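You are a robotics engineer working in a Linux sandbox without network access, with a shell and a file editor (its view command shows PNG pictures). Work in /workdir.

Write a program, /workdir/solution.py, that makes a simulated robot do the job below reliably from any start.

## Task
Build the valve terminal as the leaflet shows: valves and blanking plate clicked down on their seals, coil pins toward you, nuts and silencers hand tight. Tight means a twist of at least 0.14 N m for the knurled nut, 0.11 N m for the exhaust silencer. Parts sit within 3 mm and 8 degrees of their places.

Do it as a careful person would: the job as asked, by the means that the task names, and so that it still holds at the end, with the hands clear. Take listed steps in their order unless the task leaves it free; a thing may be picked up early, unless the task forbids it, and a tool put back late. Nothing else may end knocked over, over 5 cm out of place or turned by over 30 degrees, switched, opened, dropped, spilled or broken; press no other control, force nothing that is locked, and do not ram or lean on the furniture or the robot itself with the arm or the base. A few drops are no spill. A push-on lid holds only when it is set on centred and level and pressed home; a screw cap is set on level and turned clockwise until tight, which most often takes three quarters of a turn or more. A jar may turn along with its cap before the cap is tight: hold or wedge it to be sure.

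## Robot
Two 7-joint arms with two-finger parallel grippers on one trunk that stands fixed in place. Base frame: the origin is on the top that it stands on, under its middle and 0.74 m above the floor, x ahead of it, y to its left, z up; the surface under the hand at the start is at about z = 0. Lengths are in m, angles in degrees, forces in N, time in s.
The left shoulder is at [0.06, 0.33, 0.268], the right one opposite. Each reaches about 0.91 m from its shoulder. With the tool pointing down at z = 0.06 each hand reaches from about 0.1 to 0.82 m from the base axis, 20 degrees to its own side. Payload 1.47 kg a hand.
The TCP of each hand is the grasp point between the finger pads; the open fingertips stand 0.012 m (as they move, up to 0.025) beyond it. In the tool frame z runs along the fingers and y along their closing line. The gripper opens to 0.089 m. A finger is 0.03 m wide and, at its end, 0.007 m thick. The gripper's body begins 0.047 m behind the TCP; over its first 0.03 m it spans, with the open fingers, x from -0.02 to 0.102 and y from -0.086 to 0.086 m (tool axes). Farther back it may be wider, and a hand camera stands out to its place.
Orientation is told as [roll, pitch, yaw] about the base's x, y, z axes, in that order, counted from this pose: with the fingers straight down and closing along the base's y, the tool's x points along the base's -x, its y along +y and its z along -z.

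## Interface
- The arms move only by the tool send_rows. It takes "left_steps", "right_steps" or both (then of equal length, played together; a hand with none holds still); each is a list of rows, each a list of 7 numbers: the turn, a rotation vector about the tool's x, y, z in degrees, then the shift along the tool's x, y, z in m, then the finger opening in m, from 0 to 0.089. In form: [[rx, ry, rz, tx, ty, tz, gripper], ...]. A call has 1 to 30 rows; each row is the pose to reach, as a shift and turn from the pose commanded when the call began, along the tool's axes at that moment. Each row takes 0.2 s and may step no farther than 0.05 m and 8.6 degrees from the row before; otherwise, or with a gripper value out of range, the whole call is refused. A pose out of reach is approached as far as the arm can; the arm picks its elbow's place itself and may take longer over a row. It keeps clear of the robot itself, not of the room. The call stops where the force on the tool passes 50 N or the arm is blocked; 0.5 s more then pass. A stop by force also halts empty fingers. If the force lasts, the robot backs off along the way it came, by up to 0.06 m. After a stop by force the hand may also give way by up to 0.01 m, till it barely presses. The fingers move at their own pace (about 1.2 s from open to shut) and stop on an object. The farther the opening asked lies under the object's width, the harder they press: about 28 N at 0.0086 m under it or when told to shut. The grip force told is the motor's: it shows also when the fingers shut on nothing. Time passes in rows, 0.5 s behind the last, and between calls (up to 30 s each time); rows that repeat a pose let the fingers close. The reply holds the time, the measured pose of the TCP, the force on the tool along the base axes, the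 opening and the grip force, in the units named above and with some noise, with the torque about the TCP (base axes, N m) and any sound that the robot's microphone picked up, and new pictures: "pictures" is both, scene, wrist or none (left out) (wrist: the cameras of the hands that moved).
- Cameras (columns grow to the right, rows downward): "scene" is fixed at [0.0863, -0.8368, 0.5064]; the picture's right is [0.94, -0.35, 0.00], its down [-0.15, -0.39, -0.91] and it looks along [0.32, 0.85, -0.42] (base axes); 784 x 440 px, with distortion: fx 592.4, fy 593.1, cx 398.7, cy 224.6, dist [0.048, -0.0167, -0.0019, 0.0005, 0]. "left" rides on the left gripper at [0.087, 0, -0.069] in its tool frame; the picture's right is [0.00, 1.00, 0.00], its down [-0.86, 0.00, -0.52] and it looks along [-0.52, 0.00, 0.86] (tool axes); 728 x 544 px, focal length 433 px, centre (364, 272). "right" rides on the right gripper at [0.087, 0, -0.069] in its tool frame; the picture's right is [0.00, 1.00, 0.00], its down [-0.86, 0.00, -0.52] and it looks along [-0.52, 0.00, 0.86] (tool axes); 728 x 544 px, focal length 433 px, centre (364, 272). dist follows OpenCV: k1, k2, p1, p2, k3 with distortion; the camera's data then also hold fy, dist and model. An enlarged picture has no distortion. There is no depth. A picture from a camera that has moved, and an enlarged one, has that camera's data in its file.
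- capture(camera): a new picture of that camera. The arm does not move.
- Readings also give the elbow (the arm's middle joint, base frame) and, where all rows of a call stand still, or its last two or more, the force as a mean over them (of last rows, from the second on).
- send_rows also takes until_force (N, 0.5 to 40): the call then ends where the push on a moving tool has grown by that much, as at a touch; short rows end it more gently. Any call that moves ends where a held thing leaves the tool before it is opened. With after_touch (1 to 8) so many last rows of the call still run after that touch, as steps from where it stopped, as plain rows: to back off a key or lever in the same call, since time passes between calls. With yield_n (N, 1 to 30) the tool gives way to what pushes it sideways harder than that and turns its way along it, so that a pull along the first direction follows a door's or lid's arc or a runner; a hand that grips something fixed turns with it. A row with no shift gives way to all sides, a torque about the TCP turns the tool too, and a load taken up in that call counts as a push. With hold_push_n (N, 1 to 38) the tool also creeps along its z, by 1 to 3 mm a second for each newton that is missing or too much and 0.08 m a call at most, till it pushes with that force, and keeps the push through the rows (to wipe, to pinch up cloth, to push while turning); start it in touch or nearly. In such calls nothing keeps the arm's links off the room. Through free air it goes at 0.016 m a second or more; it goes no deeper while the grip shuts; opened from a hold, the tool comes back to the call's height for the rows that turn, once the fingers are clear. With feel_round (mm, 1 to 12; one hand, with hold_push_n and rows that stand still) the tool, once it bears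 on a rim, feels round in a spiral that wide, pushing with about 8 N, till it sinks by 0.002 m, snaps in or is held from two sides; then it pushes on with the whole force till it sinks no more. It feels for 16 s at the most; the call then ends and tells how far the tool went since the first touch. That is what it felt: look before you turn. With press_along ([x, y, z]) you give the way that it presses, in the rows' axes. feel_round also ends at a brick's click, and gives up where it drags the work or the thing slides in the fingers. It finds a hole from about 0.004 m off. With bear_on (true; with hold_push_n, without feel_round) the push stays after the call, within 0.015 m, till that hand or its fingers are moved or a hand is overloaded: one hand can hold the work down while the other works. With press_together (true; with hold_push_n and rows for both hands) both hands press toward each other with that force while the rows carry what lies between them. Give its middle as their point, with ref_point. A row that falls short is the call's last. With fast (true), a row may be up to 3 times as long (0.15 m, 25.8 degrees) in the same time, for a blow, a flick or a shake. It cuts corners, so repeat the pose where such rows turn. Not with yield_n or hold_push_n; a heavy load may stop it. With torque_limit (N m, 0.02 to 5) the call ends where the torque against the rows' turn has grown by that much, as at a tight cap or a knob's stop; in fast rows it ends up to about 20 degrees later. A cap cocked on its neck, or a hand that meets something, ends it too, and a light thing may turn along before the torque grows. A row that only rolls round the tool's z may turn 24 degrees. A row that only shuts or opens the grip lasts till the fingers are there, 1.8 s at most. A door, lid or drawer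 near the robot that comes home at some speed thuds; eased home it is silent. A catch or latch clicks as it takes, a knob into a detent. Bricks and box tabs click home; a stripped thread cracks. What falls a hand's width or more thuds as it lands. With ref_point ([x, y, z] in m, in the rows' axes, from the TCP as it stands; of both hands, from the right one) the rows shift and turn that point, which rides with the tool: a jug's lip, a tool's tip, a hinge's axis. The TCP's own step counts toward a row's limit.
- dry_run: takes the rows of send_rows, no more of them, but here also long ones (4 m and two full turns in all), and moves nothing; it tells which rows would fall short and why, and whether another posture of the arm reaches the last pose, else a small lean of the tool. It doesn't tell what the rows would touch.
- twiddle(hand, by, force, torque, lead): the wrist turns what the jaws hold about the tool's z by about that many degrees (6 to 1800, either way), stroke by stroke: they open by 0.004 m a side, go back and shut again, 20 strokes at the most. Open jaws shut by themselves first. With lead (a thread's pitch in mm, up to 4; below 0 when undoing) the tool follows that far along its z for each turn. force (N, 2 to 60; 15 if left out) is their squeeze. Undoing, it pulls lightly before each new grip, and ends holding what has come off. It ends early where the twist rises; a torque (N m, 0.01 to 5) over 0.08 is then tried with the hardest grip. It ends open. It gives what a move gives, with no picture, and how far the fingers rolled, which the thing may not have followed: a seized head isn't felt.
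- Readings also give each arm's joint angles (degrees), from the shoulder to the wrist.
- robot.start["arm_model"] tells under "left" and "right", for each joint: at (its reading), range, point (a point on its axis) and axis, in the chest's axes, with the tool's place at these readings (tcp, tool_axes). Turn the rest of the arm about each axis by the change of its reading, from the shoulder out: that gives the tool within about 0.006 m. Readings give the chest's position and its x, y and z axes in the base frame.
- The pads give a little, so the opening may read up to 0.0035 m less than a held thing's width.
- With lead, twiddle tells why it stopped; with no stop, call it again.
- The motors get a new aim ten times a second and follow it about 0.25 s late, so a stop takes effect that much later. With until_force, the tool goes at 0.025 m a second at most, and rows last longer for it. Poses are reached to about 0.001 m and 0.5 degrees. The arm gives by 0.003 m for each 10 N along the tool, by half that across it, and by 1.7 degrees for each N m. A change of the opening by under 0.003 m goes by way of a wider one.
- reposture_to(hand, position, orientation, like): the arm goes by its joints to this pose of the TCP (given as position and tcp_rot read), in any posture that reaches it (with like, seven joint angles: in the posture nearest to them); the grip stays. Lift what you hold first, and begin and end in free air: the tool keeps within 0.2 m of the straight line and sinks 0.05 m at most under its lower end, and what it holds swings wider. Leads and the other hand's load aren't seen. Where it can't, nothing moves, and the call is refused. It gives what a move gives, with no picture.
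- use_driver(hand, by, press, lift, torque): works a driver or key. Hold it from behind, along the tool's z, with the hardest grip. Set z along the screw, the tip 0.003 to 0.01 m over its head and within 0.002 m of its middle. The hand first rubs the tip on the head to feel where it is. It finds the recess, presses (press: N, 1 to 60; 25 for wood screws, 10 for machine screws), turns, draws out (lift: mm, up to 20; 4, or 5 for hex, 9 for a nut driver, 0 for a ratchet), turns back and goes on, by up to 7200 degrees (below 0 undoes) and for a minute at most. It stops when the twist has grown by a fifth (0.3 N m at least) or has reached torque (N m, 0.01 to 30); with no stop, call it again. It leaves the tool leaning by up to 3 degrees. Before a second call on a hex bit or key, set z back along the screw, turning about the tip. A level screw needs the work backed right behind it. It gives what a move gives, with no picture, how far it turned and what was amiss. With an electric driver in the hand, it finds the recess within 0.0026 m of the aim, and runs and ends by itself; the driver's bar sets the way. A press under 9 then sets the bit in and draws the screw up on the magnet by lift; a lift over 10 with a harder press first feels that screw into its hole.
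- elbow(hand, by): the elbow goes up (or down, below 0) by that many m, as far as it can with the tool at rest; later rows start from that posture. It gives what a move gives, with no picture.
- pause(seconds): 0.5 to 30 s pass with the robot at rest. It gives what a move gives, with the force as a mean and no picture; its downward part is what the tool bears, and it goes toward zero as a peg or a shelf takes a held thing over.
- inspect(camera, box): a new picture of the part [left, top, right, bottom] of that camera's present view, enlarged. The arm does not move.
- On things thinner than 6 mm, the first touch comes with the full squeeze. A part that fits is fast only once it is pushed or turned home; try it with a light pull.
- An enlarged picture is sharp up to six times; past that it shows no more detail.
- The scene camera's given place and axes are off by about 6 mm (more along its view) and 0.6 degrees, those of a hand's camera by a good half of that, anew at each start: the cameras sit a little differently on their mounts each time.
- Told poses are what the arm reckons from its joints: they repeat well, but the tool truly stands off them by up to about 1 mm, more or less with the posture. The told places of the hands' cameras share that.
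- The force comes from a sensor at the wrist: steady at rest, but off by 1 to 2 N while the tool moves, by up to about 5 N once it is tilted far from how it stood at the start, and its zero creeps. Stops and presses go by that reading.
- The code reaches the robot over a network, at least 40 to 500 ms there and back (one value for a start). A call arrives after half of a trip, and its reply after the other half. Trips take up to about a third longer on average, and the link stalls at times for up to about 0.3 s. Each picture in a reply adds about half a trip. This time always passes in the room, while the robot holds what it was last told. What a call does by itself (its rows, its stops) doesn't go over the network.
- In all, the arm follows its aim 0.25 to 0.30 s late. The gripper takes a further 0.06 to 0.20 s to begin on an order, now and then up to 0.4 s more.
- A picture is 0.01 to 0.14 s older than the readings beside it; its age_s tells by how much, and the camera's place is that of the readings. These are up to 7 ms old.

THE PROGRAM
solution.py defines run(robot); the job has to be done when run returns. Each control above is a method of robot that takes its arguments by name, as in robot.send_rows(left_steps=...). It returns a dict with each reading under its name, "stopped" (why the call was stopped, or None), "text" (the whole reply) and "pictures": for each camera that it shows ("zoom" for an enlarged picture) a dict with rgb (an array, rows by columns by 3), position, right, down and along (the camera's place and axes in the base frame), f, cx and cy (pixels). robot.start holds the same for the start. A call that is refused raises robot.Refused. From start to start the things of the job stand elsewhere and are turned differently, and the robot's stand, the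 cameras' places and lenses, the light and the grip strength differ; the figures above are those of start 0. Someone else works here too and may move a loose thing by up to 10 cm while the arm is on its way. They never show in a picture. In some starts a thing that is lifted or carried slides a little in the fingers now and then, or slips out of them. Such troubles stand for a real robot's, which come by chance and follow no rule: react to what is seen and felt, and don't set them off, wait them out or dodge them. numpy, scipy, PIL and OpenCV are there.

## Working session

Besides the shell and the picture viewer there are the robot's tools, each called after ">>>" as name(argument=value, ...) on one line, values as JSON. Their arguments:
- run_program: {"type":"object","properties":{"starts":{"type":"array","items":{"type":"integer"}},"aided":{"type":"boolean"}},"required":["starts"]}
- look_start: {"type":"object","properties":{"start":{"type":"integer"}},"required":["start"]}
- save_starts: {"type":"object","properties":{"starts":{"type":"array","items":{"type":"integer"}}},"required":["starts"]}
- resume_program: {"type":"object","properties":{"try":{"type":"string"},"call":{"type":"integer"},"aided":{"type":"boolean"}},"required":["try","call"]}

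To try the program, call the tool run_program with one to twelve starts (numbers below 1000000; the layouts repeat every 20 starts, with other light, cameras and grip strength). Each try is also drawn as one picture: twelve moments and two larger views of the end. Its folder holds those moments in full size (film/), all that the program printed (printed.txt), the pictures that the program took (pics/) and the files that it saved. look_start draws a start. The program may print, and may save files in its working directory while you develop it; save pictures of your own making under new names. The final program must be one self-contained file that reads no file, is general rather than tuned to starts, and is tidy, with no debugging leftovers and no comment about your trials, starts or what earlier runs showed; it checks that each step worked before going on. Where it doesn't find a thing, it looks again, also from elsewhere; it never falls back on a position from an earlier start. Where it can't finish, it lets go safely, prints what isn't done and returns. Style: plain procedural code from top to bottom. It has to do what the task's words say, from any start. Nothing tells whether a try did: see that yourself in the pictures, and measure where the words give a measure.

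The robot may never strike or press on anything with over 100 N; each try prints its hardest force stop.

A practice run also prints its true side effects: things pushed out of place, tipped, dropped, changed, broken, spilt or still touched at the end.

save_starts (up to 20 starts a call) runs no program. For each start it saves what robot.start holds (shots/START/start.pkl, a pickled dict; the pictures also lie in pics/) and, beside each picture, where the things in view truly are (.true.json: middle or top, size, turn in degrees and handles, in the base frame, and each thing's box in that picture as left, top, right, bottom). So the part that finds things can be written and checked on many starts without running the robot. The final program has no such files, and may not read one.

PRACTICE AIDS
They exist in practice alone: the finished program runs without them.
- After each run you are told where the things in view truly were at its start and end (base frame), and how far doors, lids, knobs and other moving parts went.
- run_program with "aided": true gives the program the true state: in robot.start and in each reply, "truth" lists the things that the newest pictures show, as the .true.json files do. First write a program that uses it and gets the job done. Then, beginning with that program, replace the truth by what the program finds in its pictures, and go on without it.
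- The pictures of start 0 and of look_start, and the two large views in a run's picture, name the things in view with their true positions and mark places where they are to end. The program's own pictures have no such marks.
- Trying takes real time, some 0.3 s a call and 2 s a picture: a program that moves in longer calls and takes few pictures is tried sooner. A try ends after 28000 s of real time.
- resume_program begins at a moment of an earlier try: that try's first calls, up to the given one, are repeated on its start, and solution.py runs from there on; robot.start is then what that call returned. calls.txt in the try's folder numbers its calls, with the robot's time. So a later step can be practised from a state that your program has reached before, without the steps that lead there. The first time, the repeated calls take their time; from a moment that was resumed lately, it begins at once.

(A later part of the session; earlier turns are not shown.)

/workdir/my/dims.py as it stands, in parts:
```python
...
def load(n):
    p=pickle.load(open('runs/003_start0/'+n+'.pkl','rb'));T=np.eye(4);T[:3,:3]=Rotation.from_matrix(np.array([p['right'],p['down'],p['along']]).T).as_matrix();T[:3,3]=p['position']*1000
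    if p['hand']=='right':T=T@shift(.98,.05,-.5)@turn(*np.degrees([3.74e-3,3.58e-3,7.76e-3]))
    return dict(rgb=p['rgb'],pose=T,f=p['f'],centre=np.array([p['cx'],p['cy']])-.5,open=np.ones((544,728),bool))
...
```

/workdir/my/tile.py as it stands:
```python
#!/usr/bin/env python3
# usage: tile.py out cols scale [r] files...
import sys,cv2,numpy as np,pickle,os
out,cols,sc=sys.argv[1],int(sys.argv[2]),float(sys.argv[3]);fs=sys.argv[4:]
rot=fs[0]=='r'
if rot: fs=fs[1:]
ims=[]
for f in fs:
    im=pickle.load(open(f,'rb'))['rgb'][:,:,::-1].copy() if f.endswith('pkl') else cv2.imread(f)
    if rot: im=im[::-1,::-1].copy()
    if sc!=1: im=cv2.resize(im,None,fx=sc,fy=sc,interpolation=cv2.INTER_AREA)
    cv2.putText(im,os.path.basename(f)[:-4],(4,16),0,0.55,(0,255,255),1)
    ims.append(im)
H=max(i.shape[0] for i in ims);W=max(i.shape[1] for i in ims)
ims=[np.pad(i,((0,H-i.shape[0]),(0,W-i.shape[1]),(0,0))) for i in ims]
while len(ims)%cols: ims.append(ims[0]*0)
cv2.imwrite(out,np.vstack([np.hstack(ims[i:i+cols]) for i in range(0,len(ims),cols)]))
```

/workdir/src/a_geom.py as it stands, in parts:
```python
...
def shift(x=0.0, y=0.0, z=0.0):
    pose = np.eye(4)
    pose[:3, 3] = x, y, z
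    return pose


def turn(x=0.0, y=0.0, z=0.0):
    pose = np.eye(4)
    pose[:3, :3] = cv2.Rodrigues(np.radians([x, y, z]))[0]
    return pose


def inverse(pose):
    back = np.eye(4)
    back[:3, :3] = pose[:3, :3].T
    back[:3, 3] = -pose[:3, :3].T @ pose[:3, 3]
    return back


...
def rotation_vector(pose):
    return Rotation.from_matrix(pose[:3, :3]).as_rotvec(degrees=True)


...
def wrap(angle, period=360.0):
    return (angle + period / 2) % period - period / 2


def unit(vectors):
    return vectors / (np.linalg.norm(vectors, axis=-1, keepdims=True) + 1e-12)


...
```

View /workdir/my/t.png

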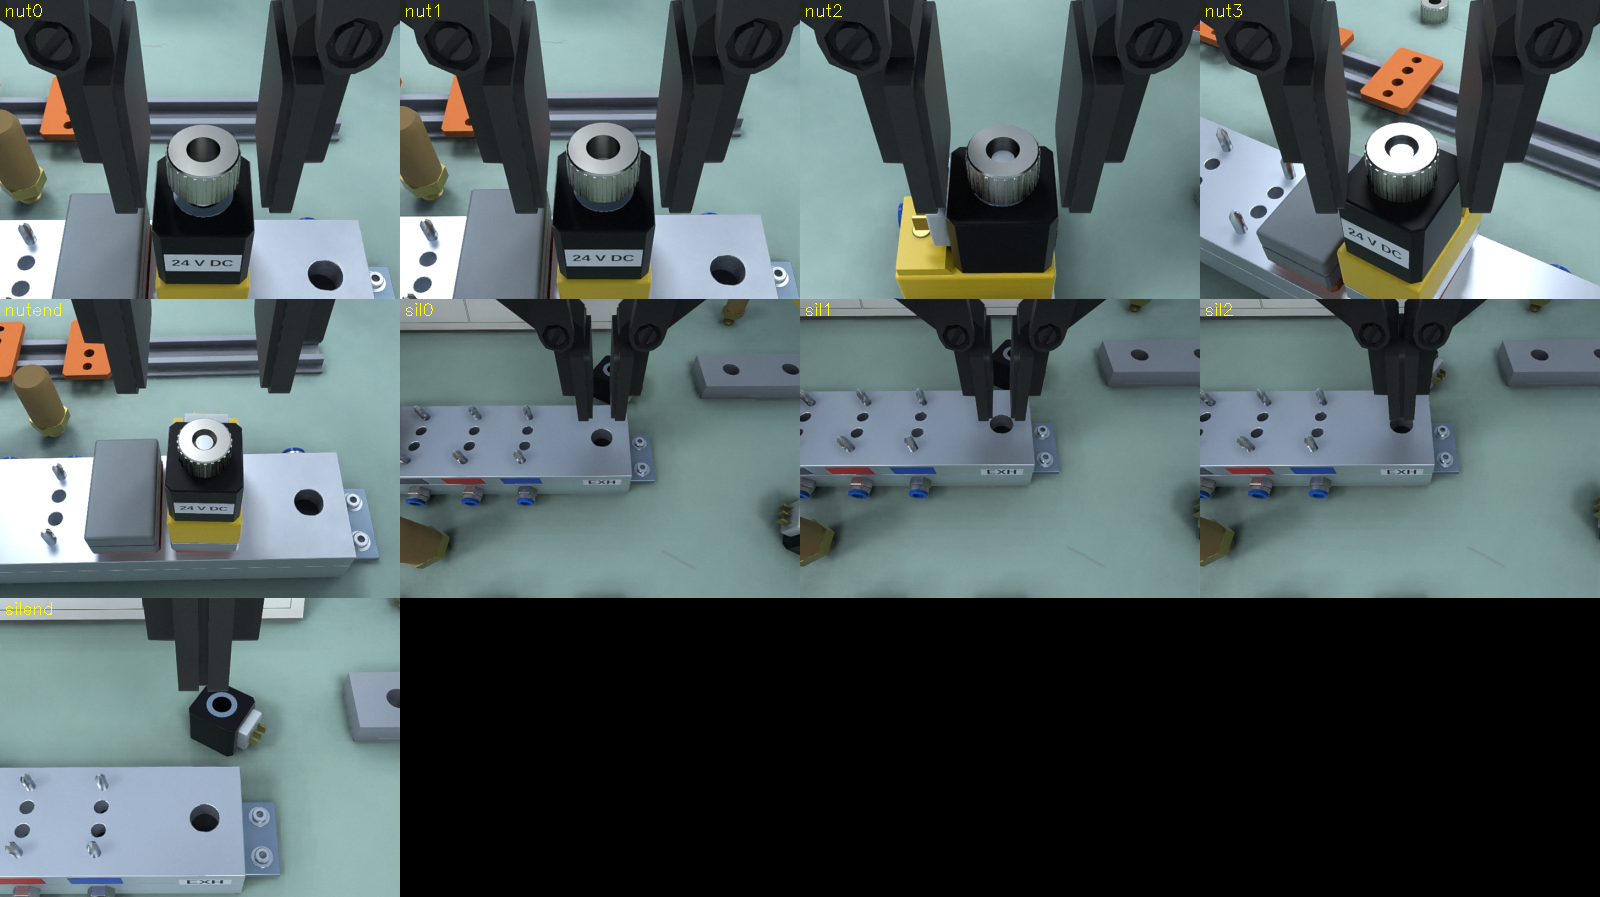

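```bash
cd /workdir; python3 -c "
import json
print({tuple(x['foot_top_z']) for s in range(20) for x in json.load(open(f'shots/{s}/pics/000_scene.true.json'))['things']})"
cat > my/m0.py <<'E'
SHOULDER = {"left": np.array([60.0, 330.0]), "right": np.array([60.0, -330.0])}
SIDE = {"left": 1, "right": -1}
DOWN = np.diag([-1.0, 1.0, -1.0, 1.0])
def tool_pose(cell, hand):
    pose = shift(*np.multiply(cell["reading"][hand + "_position"], 1000))
    pose[:3, :3] = Rotation.from_euler("xyz", cell["reading"][hand + "_tcp_rot"], degrees=True).as_matrix()
    return pose @ DOWN
def bearing(hand, pose):
    x, y = pose[:2, 3] - SHOULDER[hand]
    return np.degrees(np.arctan2(y, x))
def split_turn(hand, pose):
    x, y, z, w = Rotation.from_matrix((pose @ DOWN)[:3, :3]).as_quat()
    middle = bearing(hand, pose) + 180
    yaw = middle + wrap(np.degrees(2 * np.arctan2(z, w)) - middle)
    return yaw, rotation_vector(pose @ DOWN @ turn(z=-yaw))
def line(hand, start, end, step=45.0, swing=20.0):
    (yaw0, tilt0), (yaw1, tilt1) = split_turn(hand, start), split_turn(hand, end)
    way = end[:3, 3] - start[:3, 3]
    count = int(max(np.linalg.norm(way) / step, (abs(yaw1 - yaw0) + 2 * np.linalg.norm(tilt1 - tilt0)) / swing)) + 1
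    return [shift(*(start[:3, 3] + t * way)) @ turn(*(tilt0 + t * (tilt1 - tilt0))) @ turn(z=yaw0 + t * (yaw1 - yaw0)) @ DOWN
            for t in np.arange(1, count + 1) / count]
def send(cell, hand, poses, **options):
    while poses:
        back=inverse(cell['aim'][hand]);rows=[];last=np.zeros(3)
        for pose in poses[:30]:
            v=rotation_vector(back@pose);last=min((v,v-360*unit(v)),key=lambda u:np.linalg.norm(u-last))
            rows.append([float(x) for x in (*last,*(back@pose)[:3,3]/1000,0.089)])
        r=cell['reading']=cell['robot'].send_rows(**{hand+'_steps':rows},**options)
        cell['aim'][hand]=poses[:30][-1];poses=poses[30:]
        log.append((hand,r[hand+'_position'],r[hand+'_tcp_rot'],r[hand+'_joint angles'],r['time_s'],[l for l in r['text'].split('\n') if not l.startswith(('left_','right_','chest','time_s','left joints','right joints'))]))
log=[]
def go(cell,hand,pose,**o):
    send(cell,hand,line(hand,cell['aim'][hand],pose)+[pose]*2,fast=True,**o)
def repost(cell,hand,pose):
    s=SIDE[hand];b=bearing(hand,pose);j=cell['reading'][hand+'_joint angles']
    r=cell['reading']=cell['robot'].reposture_to(hand=hand,position=list(pose[:3,3]/1000),orientation=list(Rotation.from_matrix((pose@DOWN)[:3,:3]).as_euler('xyz',degrees=True)),like=[-s*b,-20,0,125,0,75,s*(split_turn(hand,pose)[0]-b-180)])
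    cell['aim'][hand]=pose
    log.append(('repost',hand,r[hand+'_position'],r[hand+'_tcp_rot'],r[hand+'_joint angles'],r['time_s']))
def run(robot):
    import time,pickle;t0=time.time()
    cell={'robot':robot,'reading':robot.start};cell['aim']={h:tool_pose(cell,h) for h in SIDE}
    T=robot.start['truth'];T=T['things'] if isinstance(T,dict) else T
    s=[t for t in T if t['name']=='seal plate'];c=np.mean([t['centre'] for t in s],0)*1000
    M=shift(c[0],c[1])@turn(z=s[0]['yaw']+90)@shift(120)
    at=lambda x,y,z,yaw,pitch=0:M@shift(x,y,z)@turn(y=pitch)@turn(z=yaw)@DOWN
    park=lambda h:shift(300,SIDE[h]*max(450,SIDE[h]*M[1,3]+420),330)@turn(z=180)@DOWN
    truth=[]
    for h in SIDE: repost(cell,h,park(h))
    for h,s in SIDE.items():
        for p in [at(-30,s*230,300,180),at(50,s*230,310,180,-25),at(0,s*110,240,270),at(-10,0,230,180),at(0,-s*60,170,90)] if s>0 else [at(-30,s*230,300,180),at(50,s*230,310,180,-25),at(0,s*110,240,90),at(30,0,230,180,-20),at(0,-s*60,170,270)]:
            go(cell,h,p,pictures='wrist');truth.append(cell['reading']['truth'])
        go(cell,h,park(h))
    pickle.dump((M,truth,log,t0,time.time()),open('log.pkl','wb'))
E
cat src/a_geom.py my/m0.py > solution.py
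```

```text
{(0.01, 0.015), (0.0, 0.018), (0.0, 0.027), (0.0, 0.066), (0.0, 0.011)}
```

>>> run_program(starts=[1,2,3,5,6,9,10,12,13,15,17,19], aided=true)

```text
start 1: the program ran to its end; ended at 37 s after 14 calls; force stops 0; side effects: none; picture: runs/007_start1/film.png
truly, at the start (base frame, m): seal plate middle [0.2, 0.204, 0.012], turned -88.0 degrees; solenoid coil middle [0.237, -0.178, 0.014], turned -34.0 degrees; seal plate middle [0.202, 0.142, 0.012], turned -88.0 degrees; solenoid coil middle [0.23, -0.304, 0.014], turned 168.0 degrees; seal plate middle [0.204, 0.08, 0.012], turned -88.0 degrees; seal plate middle [0.206, 0.018, 0.012], turned -88.0 degrees; solenoid coil middle [0.575, -0.2, 0.014], turned -71.0 degrees; seal plate middle [0.207, -0.044, 0.012], turned -88.0 degrees; solenoid coil middle [0.276, -0.111, 0.014], turned 138.0 degrees; switching valve middle [0.265, 0.053, 0.033], turned -9.0 degrees; knurled nut middle [0.411, -0.081, 0.006], turned -63.0 degrees; switching valve middle [0.423, 0.152, 0.033], turned -163.0 degrees; knurled nut middle [0.145, -0.008, 0.006], turned 1.0 degrees; blanking plate middle [0.452, 0.373, 0.009], turned -58.0 degrees; switching valve middle [0.415, 0.3, 0.033], turned -117.0 degrees; knurled nut middle [0.52, -0.213, 0.006], turned 56.0 degrees
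truly, at the end (base frame, m): seal plate middle [0.2, 0.204, 0.012], turned -88.0 degrees; solenoid coil middle [0.237, -0.178, 0.014], turned -34.0 degrees; seal plate middle [0.202, 0.142, 0.012], turned -88.0 degrees; solenoid coil middle [0.23, -0.304, 0.014], turned 168.0 degrees; seal plate middle [0.204, 0.08, 0.012], turned -88.0 degrees; seal plate middle [0.206, 0.018, 0.012], turned -88.0 degrees; solenoid coil middle [0.575, -0.2, 0.014], turned -71.0 degrees; seal plate middle [0.207, -0.044, 0.012], turned -88.0 degrees; solenoid coil middle [0.276, -0.111, 0.014], turned 138.0 degrees; switching valve middle [0.265, 0.053, 0.033], turned -9.0 degrees; knurled nut middle [0.411, -0.081, 0.006], turned -63.0 degrees; switching valve middle [0.423, 0.152, 0.033], turned -163.0 degrees; knurled nut middle [0.145, -0.008, 0.006], turned 1.0 degrees; blanking plate middle [0.452, 0.373, 0.009], turned -58.0 degrees; switching valve middle [0.415, 0.3, 0.033], turned -117.0 degrees; knurled nut middle [0.52, -0.213, 0.006], turned 56.0 degrees

start 2: the program ran to its end; ended at 39 s after 14 calls; force stops 0; side effects: none; picture: runs/007_start2/film.png
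truly, at the start (base frame, m): seal plate middle [0.286, 0.198, 0.012], turned -94.0 degrees; seal plate middle [0.282, 0.136, 0.012], turned -94.0 degrees; seal plate middle [0.277, 0.074, 0.012], turned -94.0 degrees; seal plate middle [0.273, 0.012, 0.012], turned -94.0 degrees; solenoid coil middle [0.462, -0.024, 0.014], turned -139.0 degrees; seal plate middle [0.268, -0.05, 0.012], turned -94.0 degrees; solenoid coil middle [0.489, -0.309, 0.014], turned 126.0 degrees; switching valve middle [0.199, 0.185, 0.033], turned -122.0 degrees; knurled nut middle [0.186, 0.353, 0.006], turned -143.0 degrees; switching valve middle [0.24, 0.4, 0.033], turned 3.0 degrees; knurled nut middle [0.296, 0.367, 0.006], turned 27.0 degrees; blanking plate middle [0.44, 0.289, 0.009], turned -38.0 degrees; switching valve middle [0.438, 0.476, 0.033], turned -23.0 degrees; knurled nut middle [0.187, 0.058, 0.006], turned -45.0 degrees; switching valve middle [0.366, 0.4, 0.033], turned 106.0 degrees; knurled nut middle [0.385, 0.277, 0.006], turned 161.0 degrees
truly, at the end (base frame, m): seal plate middle [0.286, 0.198, 0.012], turned -94.0 degrees; solenoid coil middle [0.216, -0.232, 0.014], turned -42.0 degrees; seal plate middle [0.282, 0.136, 0.012], turned -94.0 degrees; seal plate middle [0.277, 0.074, 0.012], turned -94.0 degrees; seal plate middle [0.273, 0.012, 0.012], turned -94.0 degrees; solenoid coil middle [0.462, -0.024, 0.014], turned -139.0 degrees; seal plate middle [0.268, -0.05, 0.012], turned -94.0 degrees; solenoid coil middle [0.489, -0.309, 0.014], turned 126.0 degrees; switching valve middle [0.199, 0.185, 0.033], turned -122.0 degrees; knurled nut middle [0.186, 0.353, 0.006], turned -143.0 degrees; switching valve middle [0.24, 0.4, 0.033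], turned 3.0 degrees; knurled nut middle [0.296, 0.367, 0.006], turned 27.0 degrees; blanking plate middle [0.44, 0.289, 0.009], turned -38.0 degrees; switching valve middle [0.438, 0.476, 0.033], turned -23.0 degrees; knurled nut middle [0.187, 0.058, 0.006], turned -45.0 degrees; switching valve middle [0.366, 0.4, 0.033], turned 106.0 degrees

start 3: the program ran to its end; ended at 37 s after 14 calls; force stops 0; side effects: none; picture: runs/007_start3/film.png
truly, at the start (base frame, m): seal plate middle [0.293, 0.12, 0.012], turned -85.0 degrees; solenoid coil middle [0.439, -0.119, 0.014], turned -21.0 degrees; seal plate middle [0.298, 0.058, 0.012], turned -85.0 degrees; solenoid coil middle [0.586, -0.293, 0.014], turned 155.0 degrees; seal plate middle [0.304, -0.004, 0.012], turned -85.0 degrees; seal plate middle [0.309, -0.066, 0.012], turned -85.0 degrees; solenoid coil middle [0.299, -0.284, 0.014], turned 104.0 degrees; seal plate middle [0.314, -0.128, 0.012], turned -85.0 degrees; solenoid coil middle [0.485, -0.058, 0.014], turned -175.0 degrees; switching valve middle [0.394, 0.256, 0.033], turned 155.0 degrees; knurled nut middle [0.394, 0.314, 0.006], turned -39.0 degrees; switching valve middle [0.467, 0.26, 0.033], turned 112.0 degrees; knurled nut middle [0.495, 0.084, 0.006], turned 88.0 degrees; blanking plate middle [0.331, 0.336, 0.009], turned -63.0 degrees; switching valve middle [0.528, 0.328, 0.033], turned -169.0 degrees; knurled nut middle [0.238, 0.084, 0.006], turned 166.0 degrees
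truly, at the end (base frame, m): seal plate middle [0.293, 0.12, 0.012], turned -85.0 degrees; solenoid coil middle [0.439, -0.119, 0.014], turned -21.0 degrees; seal plate middle [0.298, 0.058, 0.012], turned -85.0 degrees; solenoid coil middle [0.586, -0.293, 0.014], turned 155.0 degrees; seal plate middle [0.304, -0.004, 0.012], turned -85.0 degrees; seal plate middle [0.309, -0.066, 0.012], turned -85.0 degrees; solenoid coil middle [0.299, -0.284, 0.014], turned 104.0 degrees; seal plate middle [0.314, -0.128, 0.012], turned -85.0 degrees; solenoid coil middle [0.485, -0.058, 0.014], turned -175.0 degrees; switching valve middle [0.394, 0.256, 0.033], turned 155.0 degrees; knurled nut middle [0.394, 0.314, 0.006], turned -39.0 degrees; switching valve middle [0.467, 0.26, 0.033], turned 112.0 degrees; knurled nut middle [0.495, 0.084, 0.006], turned 88.0 degrees; blanking plate middle [0.331, 0.336, 0.009], turned -63.0 degrees; switching valve middle [0.528, 0.328, 0.033], turned -169.0 degrees; knurled nut middle [0.238, 0.084, 0.006], turned 166.0 degrees

start 5: the program ran to its end; ended at 36 s after 14 calls; force stops 0; side effects: none; picture: runs/007_start5/film.png
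truly, at the start (base frame, m): seal plate middle [0.22, 0.194, 0.012], turned -90.0 degrees; solenoid coil middle [0.278, 0.125, 0.014], turned -170.0 degrees; seal plate middle [0.22, 0.132, 0.012], turned -90.0 degrees; solenoid coil middle [0.34, -0.17, 0.014], turned 77.0 degrees; seal plate middle [0.22, 0.07, 0.012], turned -90.0 degrees; seal plate middle [0.22, 0.008, 0.012], turned -90.0 degrees; solenoid coil middle [0.413, 0.109, 0.014], turned 177.0 degrees; seal plate middle [0.22, -0.054, 0.012], turned -90.0 degrees; solenoid coil middle [0.299, -0.279, 0.014], turned 41.0 degrees; switching valve middle [0.313, 0.448, 0.033], turned -77.0 degrees; knurled nut middle [0.434, 0.219, 0.006], turned 42.0 degrees; switching valve middle [0.132, 0.13, 0.033], turned 59.0 degrees; knurled nut middle [0.413, 0.018, 0.006], turned 75.0 degrees; blanking plate middle [0.558, 0.333, 0.009], turned 122.0 degrees; switching valve middle [0.28, 0.188, 0.033], turned -14.0 degrees; knurled nut middle [0.415, 0.287, 0.006], turned -106.0 degrees
truly, at the end (base frame, m): seal plate middle [0.22, 0.194, 0.012], turned -90.0 degrees; solenoid coil middle [0.278, 0.125, 0.014], turned -170.0 degrees; seal plate middle [0.22, 0.132, 0.012], turned -90.0 degrees; solenoid coil middle [0.34, -0.17, 0.014], turned 77.0 degrees; seal plate middle [0.22, 0.07, 0.012], turned -90.0 degrees; seal plate middle [0.22, 0.008, 0.012], turned -90.0 degrees; solenoid coil middle [0.413, 0.109, 0.014], turned 177.0 degrees; seal plate middle [0.22, -0.054, 0.012], turned -90.0 degrees; solenoid coil middle [0.299, -0.279, 0.014], turned 41.0 degrees; switching valve middle [0.313, 0.448, 0.033], turned -77.0 degrees; knurled nut middle [0.434, 0.219, 0.006], turned 42.0 degrees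; switching valve middle [0.132, 0.13, 0.033], turned 59.0 degrees; knurled nut middle [0.413, 0.018, 0.006], turned 75.0 degrees; blanking plate middle [0.558, 0.333, 0.009], turned 122.0 degrees; switching valve middle [0.28, 0.188, 0.033], turned -14.0 degrees; knurled nut middle [0.415, 0.287, 0.006], turned -106.0 degrees

start 6: the program ran to its end; ended at 38 s after 14 calls; force stops 0; side effects: none; picture: runs/007_start6/film.png
truly, at the start (base frame, m): seal plate middle [0.28, 0.138, 0.012], turned -87.0 degrees; solenoid coil middle [0.345, -0.176, 0.014], turned 172.0 degrees; seal plate middle [0.283, 0.076, 0.012], turned -87.0 degrees; solenoid coil middle [0.352, -0.293, 0.014], turned -68.0 degrees; seal plate middle [0.287, 0.015, 0.012], turned -87.0 degrees; seal plate middle [0.29, -0.047, 0.012], turned -87.0 degrees; solenoid coil middle [0.275, -0.237, 0.014], turned 103.0 degrees; seal plate middle [0.294, -0.109, 0.012], turned -87.0 degrees; solenoid coil middle [0.474, -0.123, 0.014], turned 39.0 degrees; switching valve middle [0.381, 0.146, 0.033], turned -44.0 degrees; knurled nut middle [0.357, 0.09, 0.006], turned 178.0 degrees; switching valve middle [0.235, 0.26, 0.033], turned 6.0 degrees; knurled nut middle [0.509, -0.253, 0.006], turned -96.0 degrees; blanking plate middle [0.562, 0.197, 0.009], turned -26.0 degrees; switching valve middle [0.455, 0.148, 0.033], turned -144.0 degrees; knurled nut middle [0.496, -0.048, 0.006], turned 36.0 degrees
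truly, at the end (base frame, m): seal plate middle [0.28, 0.138, 0.012], turned -87.0 degrees; solenoid coil middle [0.345, -0.176, 0.014], turned 172.0 degrees; seal plate middle [0.283, 0.076, 0.012], turned -87.0 degrees; solenoid coil middle [0.352, -0.293, 0.014], turned -68.0 degrees; seal plate middle [0.287, 0.015, 0.012], turned -87.0 degrees; seal plate middle [0.29, -0.047, 0.012], turned -87.0 degrees; solenoid coil middle [0.275, -0.237, 0.014], turned 103.0 degrees; seal plate middle [0.294, -0.109, 0.012], turned -87.0 degrees; solenoid coil middle [0.474, -0.123, 0.014], turned 39.0 degrees; switching valve middle [0.381, 0.146, 0.033], turned -44.0 degrees; knurled nut middle [0.357, 0.09, 0.006], turned 178.0 degrees; switching valve middle [0.235, 0.26, 0.033], turned 6.0 degrees; knurled nut middle [0.509, -0.253, 0.006], turned -96.0 degrees; blanking plate middle [0.562, 0.197, 0.009], turned -26.0 degrees; switching valve middle [0.455, 0.148, 0.033], turned -144.0 degrees; knurled nut middle [0.496, -0.048, 0.006], turned 36.0 degrees

start 9: the program ran to its end; ended at 39 s after 14 calls; force stops 0; side effects: none; picture: runs/007_start9/film.png
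truly, at the start (base frame, m): seal plate middle [0.242, 0.249, 0.012], turned -80.0 degrees; solenoid coil middle [0.545, -0.161, 0.014], turned 72.0 degrees; seal plate middle [0.252, 0.188, 0.012], turned -80.0 degrees; solenoid coil middle [0.282, -0.132, 0.014], turned -35.0 degrees; seal plate middle [0.263, 0.127, 0.012], turned -80.0 degrees; seal plate middle [0.273, 0.066, 0.012], turned -80.0 degrees; solenoid coil middle [0.399, -0.149, 0.014], turned -62.0 degrees; seal plate middle [0.284, 0.005, 0.012], turned -80.0 degrees; solenoid coil middle [0.46, -0.252, 0.014], turned -40.0 degrees; switching valve middle [0.468, 0.38, 0.033], turned -167.0 degrees; knurled nut middle [0.434, -0.063, 0.006], turned 78.0 degrees; switching valve middle [0.179, 0.386, 0.033], turned -1.0 degrees; knurled nut middle [0.479, 0.033, 0.006], turned 66.0 degrees; blanking plate middle [0.473, 0.462, 0.009], turned -98.0 degrees; switching valve middle [0.531, 0.376, 0.033], turned -149.0 degrees; knurled nut middle [0.473, -0.058, 0.006], turned -142.0 degrees
truly, at the end (base frame, m): seal plate middle [0.242, 0.249, 0.012], turned -80.0 degrees; solenoid coil middle [0.545, -0.161, 0.014], turned 72.0 degrees; seal plate middle [0.252, 0.188, 0.012], turned -80.0 degrees; solenoid coil middle [0.282, -0.132, 0.014], turned -35.0 degrees; seal plate middle [0.263, 0.127, 0.012], turned -80.0 degrees; seal plate middle [0.273, 0.066, 0.012], turned -80.0 degrees; solenoid coil middle [0.399, -0.149, 0.014], turned -62.0 degrees; seal plate middle [0.284, 0.005, 0.012], turned -80.0 degrees; solenoid coil middle [0.46, -0.252, 0.014], turned -40.0 degrees; switching valve middle [0.468, 0.38, 0.033], turned -167.0 degrees; knurled nut middle [0.434, -0.063, 0.006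], turned 78.0 degrees; switching valve middle [0.179, 0.386, 0.033], turned -1.0 degrees; knurled nut middle [0.479, 0.033, 0.006], turned 66.0 degrees; blanking plate middle [0.473, 0.462, 0.009], turned -98.0 degrees; switching valve middle [0.531, 0.376, 0.033], turned -149.0 degrees; knurled nut middle [0.473, -0.058, 0.006], turned -142.0 degrees

start 10: the program ran to its end; ended at 37 s after 14 calls; force stops 0; side effects: none; picture: runs/007_start10/film.png
truly, at the start (base frame, m): seal plate middle [0.251, 0.172, 0.012], turned -92.0 degrees; solenoid coil middle [0.32, -0.126, 0.014], turned -159.0 degrees; seal plate middle [0.248, 0.11, 0.012], turned -92.0 degrees; solenoid coil middle [0.404, -0.278, 0.014], turned 122.0 degrees; seal plate middle [0.246, 0.048, 0.012], turned -92.0 degrees; seal plate middle [0.243, -0.014, 0.012], turned -92.0 degrees; solenoid coil middle [0.248, -0.192, 0.014], turned -75.0 degrees; seal plate middle [0.241, -0.076, 0.012], turned -92.0 degrees; solenoid coil middle [0.536, -0.298, 0.014], turned 98.0 degrees; switching valve middle [0.502, 0.394, 0.033], turned 116.0 degrees; knurled nut middle [0.359, -0.199, 0.006], turned -123.0 degrees; switching valve middle [0.425, 0.385, 0.033], turned -109.0 degrees; knurled nut middle [0.154, 0.201, 0.006], turned 109.0 degrees; blanking plate middle [0.326, 0.418, 0.009], turned -173.0 degrees; switching valve middle [0.271, 0.281, 0.033], turned 9.0 degrees; knurled nut middle [0.307, 0.222, 0.006], turned -114.0 degrees
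truly, at the end (base frame, m): seal plate middle [0.251, 0.172, 0.012], turned -92.0 degrees; solenoid coil middle [0.32, -0.126, 0.014], turned -159.0 degrees; seal plate middle [0.248, 0.11, 0.012], turned -92.0 degrees; solenoid coil middle [0.404, -0.278, 0.014], turned 122.0 degrees; seal plate middle [0.246, 0.048, 0.012], turned -92.0 degrees; seal plate middle [0.243, -0.014, 0.012], turned -92.0 degrees; solenoid coil middle [0.248, -0.192, 0.014], turned -75.0 degrees; seal plate middle [0.241, -0.076, 0.012], turned -92.0 degrees; solenoid coil middle [0.536, -0.298, 0.014], turned 98.0 degrees; switching valve middle [0.502, 0.394, 0.033], turned 116.0 degrees; knurled nut middle [0.359, -0.199, 0.006], turned -123.0 degrees; switching valve middle [0.425, 0.385, 0.033], turned -109.0 degrees; knurled nut middle [0.154, 0.201, 0.006], turned 109.0 degrees; blanking plate middle [0.326, 0.418, 0.009], turned -173.0 degrees; switching valve middle [0.271, 0.281, 0.033], turned 9.0 degrees; knurled nut middle [0.307, 0.222, 0.006], turned -114.0 degrees

start 12: the program ran to its end; ended at 40 s after 14 calls; force stops 0; side effects: none; picture: runs/007_start12/film.png
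truly, at the start (base frame, m): seal plate middle [0.26, 0.351, 0.012], turned -90.0 degrees; solenoid coil middle [0.326, -0.059, 0.014], turned 102.0 degrees; seal plate middle [0.26, 0.289, 0.012], turned -90.0 degrees; solenoid coil middle [0.342, 0.036, 0.014], turned -130.0 degrees; seal plate middle [0.261, 0.227, 0.012], turned -90.0 degrees; seal plate middle [0.261, 0.165, 0.012], turned -90.0 degrees; solenoid coil middle [0.328, 0.203, 0.014], turned 2.0 degrees; seal plate middle [0.262, 0.103, 0.012], turned -90.0 degrees; switching valve middle [0.14, 0.562, 0.033], turned 53.0 degrees; knurled nut middle [0.48, 0.256, 0.006], turned 180.0 degrees; switching valve middle [0.342, 0.496, 0.033], turned -106.0 degrees; knurled nut middle [0.467, 0.44, 0.006], turned 73.0 degrees; blanking plate middle [0.301, 0.566, 0.009], turned 168.0 degrees; switching valve middle [0.169, 0.399, 0.033], turned -53.0 degrees; knurled nut middle [0.473, 0.308, 0.006], turned 34.0 degrees; switching valve middle [0.429, 0.573, 0.033], turned -177.0 degrees
truly, at the end (base frame, m): seal plate middle [0.26, 0.351, 0.012], turned -90.0 degrees; solenoid coil middle [0.326, -0.059, 0.014], turned 102.0 degrees; seal plate middle [0.26, 0.289, 0.012], turned -90.0 degrees; solenoid coil middle [0.342, 0.036, 0.014], turned -130.0 degrees; seal plate middle [0.261, 0.227, 0.012], turned -90.0 degrees; seal plate middle [0.261, 0.165, 0.012], turned -90.0 degrees; solenoid coil middle [0.328, 0.203, 0.014], turned 2.0 degrees; seal plate middle [0.262, 0.103, 0.012], turned -90.0 degrees; switching valve middle [0.14, 0.562, 0.033], turned 53.0 degrees; knurled nut middle [0.48, 0.256, 0.006], turned 180.0 degrees; switching valve middle [0.342, 0.496, 0.033], turned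 -106.0 degrees; knurled nut middle [0.467, 0.44, 0.006], turned 73.0 degrees; blanking plate middle [0.301, 0.566, 0.009], turned 168.0 degrees; switching valve middle [0.169, 0.399, 0.033], turned -53.0 degrees; knurled nut middle [0.473, 0.308, 0.006], turned 34.0 degrees; switching valve middle [0.429, 0.573, 0.033], turned -177.0 degrees

start 13: the program ran to its end; ended at 40 s after 14 calls; force stops 0; side effects: none; picture: runs/007_start13/film.png
truly, at the start (base frame, m): seal plate middle [0.27, 0.044, 0.012], turned -90.0 degrees; solenoid coil middle [0.201, -0.26, 0.014], turned -155.0 degrees; seal plate middle [0.27, -0.018, 0.012], turned -90.0 degrees; solenoid coil middle [0.262, -0.378, 0.014], turned 129.0 degrees; seal plate middle [0.27, -0.08, 0.012], turned -90.0 degrees; seal plate middle [0.27, -0.142, 0.012], turned -90.0 degrees; solenoid coil middle [0.401, -0.317, 0.014], turned 126.0 degrees; seal plate middle [0.27, -0.204, 0.012], turned -90.0 degrees; solenoid coil middle [0.331, -0.308, 0.014], turned -113.0 degrees; switching valve middle [0.142, -0.073, 0.033], turned -90.0 degrees; knurled nut middle [0.33, -0.04, 0.006], turned 107.0 degrees; switching valve middle [0.464, -0.009, 0.033], turned 103.0 degrees; knurled nut middle [0.533, 0.163, 0.006], turned -111.0 degrees; blanking plate middle [0.283, 0.155, 0.009], turned -143.0 degrees; switching valve middle [0.191, 0.103, 0.033], turned 104.0 degrees; knurled nut middle [0.489, 0.203, 0.006], turned -44.0 degrees
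truly, at the end (base frame, m): seal plate middle [0.27, 0.044, 0.012], turned -90.0 degrees; solenoid coil middle [0.201, -0.26, 0.014], turned -155.0 degrees; seal plate middle [0.27, -0.018, 0.012], turned -90.0 degrees; solenoid coil middle [0.262, -0.378, 0.014], turned 129.0 degrees; seal plate middle [0.27, -0.08, 0.012], turned -90.0 degrees; seal plate middle [0.27, -0.142, 0.012], turned -90.0 degrees; solenoid coil middle [0.401, -0.317, 0.014], turned 126.0 degrees; seal plate middle [0.27, -0.204, 0.012], turned -90.0 degrees; solenoid coil middle [0.331, -0.308, 0.014], turned -113.0 degrees; switching valve middle [0.142, -0.073, 0.033], turned -90.0 degrees; knurled nut middle [0.33, -0.04, 0.006], turned 107.0 degrees; switching valve middle [0.464, -0.009, 0.033], turned 103.0 degrees; knurled nut middle [0.533, 0.163, 0.006], turned -111.0 degrees; blanking plate middle [0.283, 0.155, 0.009], turned -143.0 degrees; switching valve middle [0.191, 0.103, 0.033], turned 104.0 degrees; knurled nut middle [0.489, 0.203, 0.006], turned -44.0 degrees

start 15: the program ran to its end; ended at 35 s after 14 calls; force stops 0; side effects: none; picture: runs/007_start15/film.png
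truly, at the start (base frame, m): seal plate middle [0.221, 0.042, 0.012], turned -94.0 degrees; solenoid coil middle [0.325, -0.437, 0.014], turned -18.0 degrees; seal plate middle [0.217, -0.02, 0.012], turned -94.0 degrees; solenoid coil middle [0.144, -0.28, 0.014], turned -50.0 degrees; seal plate middle [0.212, -0.081, 0.012], turned -94.0 degrees; seal plate middle [0.207, -0.143, 0.012], turned -94.0 degrees; solenoid coil middle [0.189, -0.363, 0.014], turned 134.0 degrees; seal plate middle [0.203, -0.205, 0.012], turned -94.0 degrees; solenoid coil middle [0.422, -0.184, 0.014], turned -14.0 degrees; switching valve middle [0.378, 0.118, 0.033], turned 23.0 degrees; knurled nut middle [0.275, -0.116, 0.006], turned -161.0 degrees; switching valve middle [0.179, 0.218, 0.033], turned 67.0 degrees; knurled nut middle [0.248, 0.135, 0.006], turned -55.0 degrees; blanking plate middle [0.456, 0.263, 0.009], turned -92.0 degrees; switching valve middle [0.139, -0.023, 0.033], turned 178.0 degrees; knurled nut middle [0.406, -0.049, 0.006], turned 166.0 degrees
truly, at the end (base frame, m): seal plate middle [0.221, 0.042, 0.012], turned -94.0 degrees; solenoid coil middle [0.325, -0.437, 0.014], turned -18.0 degrees; seal plate middle [0.217, -0.02, 0.012], turned -94.0 degrees; solenoid coil middle [0.144, -0.28, 0.014], turned -50.0 degrees; seal plate middle [0.212, -0.081, 0.012], turned -94.0 degrees; seal plate middle [0.207, -0.143, 0.012], turned -94.0 degrees; solenoid coil middle [0.189, -0.363, 0.014], turned 134.0 degrees; seal plate middle [0.203, -0.205, 0.012], turned -94.0 degrees; solenoid coil middle [0.422, -0.184, 0.014], turned -14.0 degrees; switching valve middle [0.378, 0.118, 0.033], turned 23.0 degrees; knurled nut middle [0.275, -0.116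, 0.006], turned -161.0 degrees; switching valve middle [0.179, 0.218, 0.033], turned 67.0 degrees; knurled nut middle [0.248, 0.135, 0.006], turned -55.0 degrees; blanking plate middle [0.456, 0.263, 0.009], turned -92.0 degrees; switching valve middle [0.139, -0.023, 0.033], turned 178.0 degrees; knurled nut middle [0.406, -0.049, 0.006], turned 166.0 degrees

start 17: the program ran to its end; ended at 42 s after 14 calls; force stops 0; side effects: none; picture: runs/007_start17/film.png
truly, at the start (base frame, m): seal plate middle [0.335, 0.408, 0.012], turned -104.0 degrees; solenoid coil middle [0.299, 0.069, 0.014], turned 12.0 degrees; seal plate middle [0.32, 0.347, 0.012], turned -104.0 degrees; seal plate middle [0.306, 0.287, 0.012], turned -104.0 degrees; seal plate middle [0.291, 0.227, 0.012], turned -104.0 degrees; solenoid coil middle [0.23, -0.055, 0.014], turned -27.0 degrees; seal plate middle [0.276, 0.167, 0.012], turned -104.0 degrees; solenoid coil middle [0.362, 0.017, 0.014], turned -66.0 degrees; switching valve middle [0.439, 0.439, 0.033], turned 0.0 degrees; knurled nut middle [0.235, 0.503, 0.006], turned 124.0 degrees; switching valve middle [0.624, 0.495, 0.033], turned -22.0 degrees; knurled nut middle [0.473, 0.061, 0.006], turned 27.0 degrees; blanking plate middle [0.463, 0.539, 0.009], turned -58.0 degrees; switching valve middle [0.177, 0.433, 0.033], turned -29.0 degrees; knurled nut middle [0.465, 0.217, 0.006], turned 14.0 degrees; switching valve middle [0.324, 0.52, 0.033], turned -118.0 degrees
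truly, at the end (base frame, m): seal plate middle [0.335, 0.408, 0.012], turned -104.0 degrees; solenoid coil middle [0.299, 0.069, 0.014], turned 12.0 degrees; seal plate middle [0.32, 0.347, 0.012], turned -104.0 degrees; solenoid coil middle [0.13, -0.062, 0.014], turned -8.0 degrees; seal plate middle [0.306, 0.287, 0.012], turned -104.0 degrees; seal plate middle [0.291, 0.227, 0.012], turned -104.0 degrees; solenoid coil middle [0.23, -0.055, 0.014], turned -27.0 degrees; seal plate middle [0.276, 0.167, 0.012], turned -104.0 degrees; solenoid coil middle [0.362, 0.017, 0.014], turned -66.0 degrees; switching valve middle [0.439, 0.439, 0.033], turned 0.0 degrees; knurled nut middle [0.235, 0.503, 0.006], turned 124.0 degrees; switching valve middle [0.624, 0.495, 0.033], turned -22.0 degrees; knurled nut middle [0.473, 0.061, 0.006], turned 27.0 degrees; blanking plate middle [0.463, 0.539, 0.009], turned -58.0 degrees; switching valve middle [0.177, 0.433, 0.033], turned -29.0 degrees; knurled nut middle [0.465, 0.217, 0.006], turned 14.0 degrees

start 19: the program ran to its end; ended at 36 s after 14 calls; force stops 0; side effects: none; picture: runs/007_start19/film.png
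truly, at the start (base frame, m): seal plate middle [0.287, 0.019, 0.012], turned -93.0 degrees; solenoid coil middle [0.25, -0.342, 0.014], turned -128.0 degrees; seal plate middle [0.284, -0.043, 0.012], turned -93.0 degrees; solenoid coil middle [0.207, -0.084, 0.014], turned 68.0 degrees; seal plate middle [0.282, -0.105, 0.012], turned -93.0 degrees; seal plate middle [0.279, -0.167, 0.012], turned -93.0 degrees; solenoid coil middle [0.346, -0.25, 0.014], turned 76.0 degrees; seal plate middle [0.276, -0.229, 0.012], turned -93.0 degrees; solenoid coil middle [0.174, -0.151, 0.014], turned 35.0 degrees; switching valve middle [0.215, 0.074, 0.033], turned -178.0 degrees; knurled nut middle [0.209, 0.003, 0.006], turned -57.0 degrees; knurled nut middle [0.547, 0.204, 0.006], turned 52.0 degrees; blanking plate middle [0.28, 0.158, 0.009], turned 54.0 degrees; switching valve middle [0.446, 0.103, 0.033], turned 68.0 degrees; knurled nut middle [0.581, -0.32, 0.006], turned -112.0 degrees; switching valve middle [0.376, 0.13, 0.033], turned -9.0 degrees
truly, at the end (base frame, m): seal plate middle [0.287, 0.019, 0.012], turned -93.0 degrees; solenoid coil middle [0.25, -0.342, 0.014], turned -128.0 degrees; seal plate middle [0.284, -0.043, 0.012], turned -93.0 degrees; solenoid coil middle [0.207, -0.084, 0.014], turned 68.0 degrees; seal plate middle [0.282, -0.105, 0.012], turned -93.0 degrees; seal plate middle [0.279, -0.167, 0.012], turned -93.0 degrees; solenoid coil middle [0.346, -0.25, 0.014], turned 76.0 degrees; seal plate middle [0.276, -0.229, 0.012], turned -93.0 degrees; solenoid coil middle [0.174, -0.151, 0.014], turned 35.0 degrees; switching valve middle [0.215, 0.074, 0.033], turned -178.0 degrees; knurled nut middle [0.209, 0.003, 0.006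], turned -57.0 degrees; knurled nut middle [0.547, 0.204, 0.006], turned 52.0 degrees; blanking plate middle [0.28, 0.158, 0.009], turned 54.0 degrees; switching valve middle [0.446, 0.103, 0.033], turned 68.0 degrees; knurled nut middle [0.581, -0.32, 0.006], turned -112.0 degrees; switching valve middle [0.376, 0.13, 0.033], turned -9.0 degrees
```

```bash
cd /workdir; python3 -c "
import pickle,glob
for f in sorted(glob.glob('runs/*/log.pkl')):
    M,tr,log,a,b=pickle.load(open(f,'rb'));print(f,round(a%10000),round(b%10000))
for l in log:print(l)
"; ls $(ls -d runs/* | tail -1)/pics | grep png | tr '\n' ' '
```

```text
runs/007_start1/log.pkl 3529 3586
runs/007_start10/log.pkl 3554 3615
runs/007_start12/log.pkl 3529 3592
runs/007_start13/log.pkl 3529 3589
runs/007_start15/log.pkl 3598 3649
runs/007_start17/log.pkl 3597 3649
runs/007_start19/log.pkl 3597 3649
runs/007_start2/log.pkl 3559 3623
runs/007_start3/log.pkl 3599 3647
runs/007_start5/log.pkl 3558 3619
runs/007_start6/log.pkl 3556 3621
runs/007_start9/log.pkl 3530 3591
('repost', 'left', [0.2999, 0.5677, 0.3298], [0.0, 0.1, 180.0], [-42.6, -27.6, -1.7, 126.4, -0.7, 81.1, -44.0], 3.0)
('repost', 'right', [0.2994, -0.4503, 0.3298], [-0.1, 0.2, 179.8], [-25.0, -41.6, -1.2, 135.4, -0.6, 86.1, -25.7], 6.2)
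('left', [0.3108, 0.3688, 0.2994], [-0.3, 0.1, -170.2], [-35.6, -48.5, 18.1, 142.0, 13.3, 85.1, -14.7], 8.4, [])
('left', [0.3901, 0.3832, 0.3105], [-0.1, 25.0, -170.2], [-33.5, -52.8, 18.5, 151.0, 22.1, 56.6, -17.4], 10.3, [])
('left', [0.3622, 0.2559, 0.24], [0.1, 0.3, -80.1], [-52.4, -55.8, 49.4, 141.1, 38.8, 84.1, 76.2], 13.2, [])
('left', [0.3713, 0.1456, 0.2303], [-0.2, 0.1, -169.9], [-32.6, -37.9, 53.2, 135.6, 30.9, 72.1, 13.6], 15.5, [])
('left', [0.3912, 0.0885, 0.1699], [0.2, 0.2, 100.0], [-21.4, -12.8, 55.6, 134.6, 13.5, 53.4, -54.5], 17.7, [])
('left', [0.3004, 0.5682, 0.3302], [0.1, 0.1, 179.9], [-54.6, -27.7, 7.6, 126.1, 3.7, 81.4, -48.6], 21.4, [])
('right', [0.391, -0.0833, 0.2997], [0.2, 0.1, -170.2], [-15.1, -19.0, 44.9, 118.2, 13.5, 75.8, 15.1], 24.4, [])
('right', [0.4697, -0.0698, 0.3102], [-0.1, 24.9, -170.0], [-16.2, -23.1, 46.7, 127.3, 10.8, 45.6, 15.6], 26.2, [])
('right', [0.4002, 0.0394, 0.2396], [0.0, -0.1, 100.0], [-62.1, -23.6, 99.1, 107.1, 24.9, 70.7, 109.1], 29.1, [])
('right', [0.4101, 0.1532, 0.2298], [0.1, 19.8, -170.1], [-69.7, -26.4, 119.7, 102.6, 11.3, 49.6, 39.5], 31.8, [])
('right', [0.3711, 0.2069, 0.1701], [0.0, 0.0, -80.0], [-99.4, -35.3, 151.6, 81.8, 17.3, 67.3, -50.0], 34.5, [])
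('right', [0.3, -0.4504, 0.3302], [0.1, -0.2, 179.8], [-139.0, 60.8, 143.3, 132.3, -32.2, 101.2, 14.4], 39.0, [])
000_left.png 000_right.png 000_scene.png 004_left.png 005_left.png 006_left.png 008_left.png 009_left.png 012_right.png 013_right.png 014_right.png 016_right.png 017_right.png 
```

```bash
cd /workdir; my/tile.py my/t.png 4 0.62 runs/007_start15/pics/0{04,05,06,08,09,12,13,14,16,17}*.png runs/007_start13/pics/013*.png runs/007_start17/pics/004*.png 2>&1 | tail -1; ls runs/007_start{15,13,17}/pics/*.png | cut -d/ -f4 | tr '\n' ' '; my/tile.py my/t.png 4 0.62 $(ls runs/007_start15/pics/*.png | tail -10) $(ls runs/007_start13/pics/*.png | tail -4 | head -1) $(ls runs/007_start17/pics/*.png | tail -10 | head -1)
```

```text
000_left.png 000_right.png 000_scene.png 004_left.png 005_left.png 006_left.png 008_left.png 009_left.png 012_right.png 013_right.png 014_right.png 016_right.png 017_right.png 000_left.png 000_right.png 000_scene.png 004_left.png 005_left.png 006_left.png 008_left.png 009_left.png 012_right.png 013_right.png 014_right.png 016_right.png 017_right.png 000_left.png 000_right.png 000_scene.png 004_left.png 005_left.png 006_left.png 008_left.png 009_left.png 012_right.png 014_right.png 015_right.png 017_right.png 018_right.png 
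```

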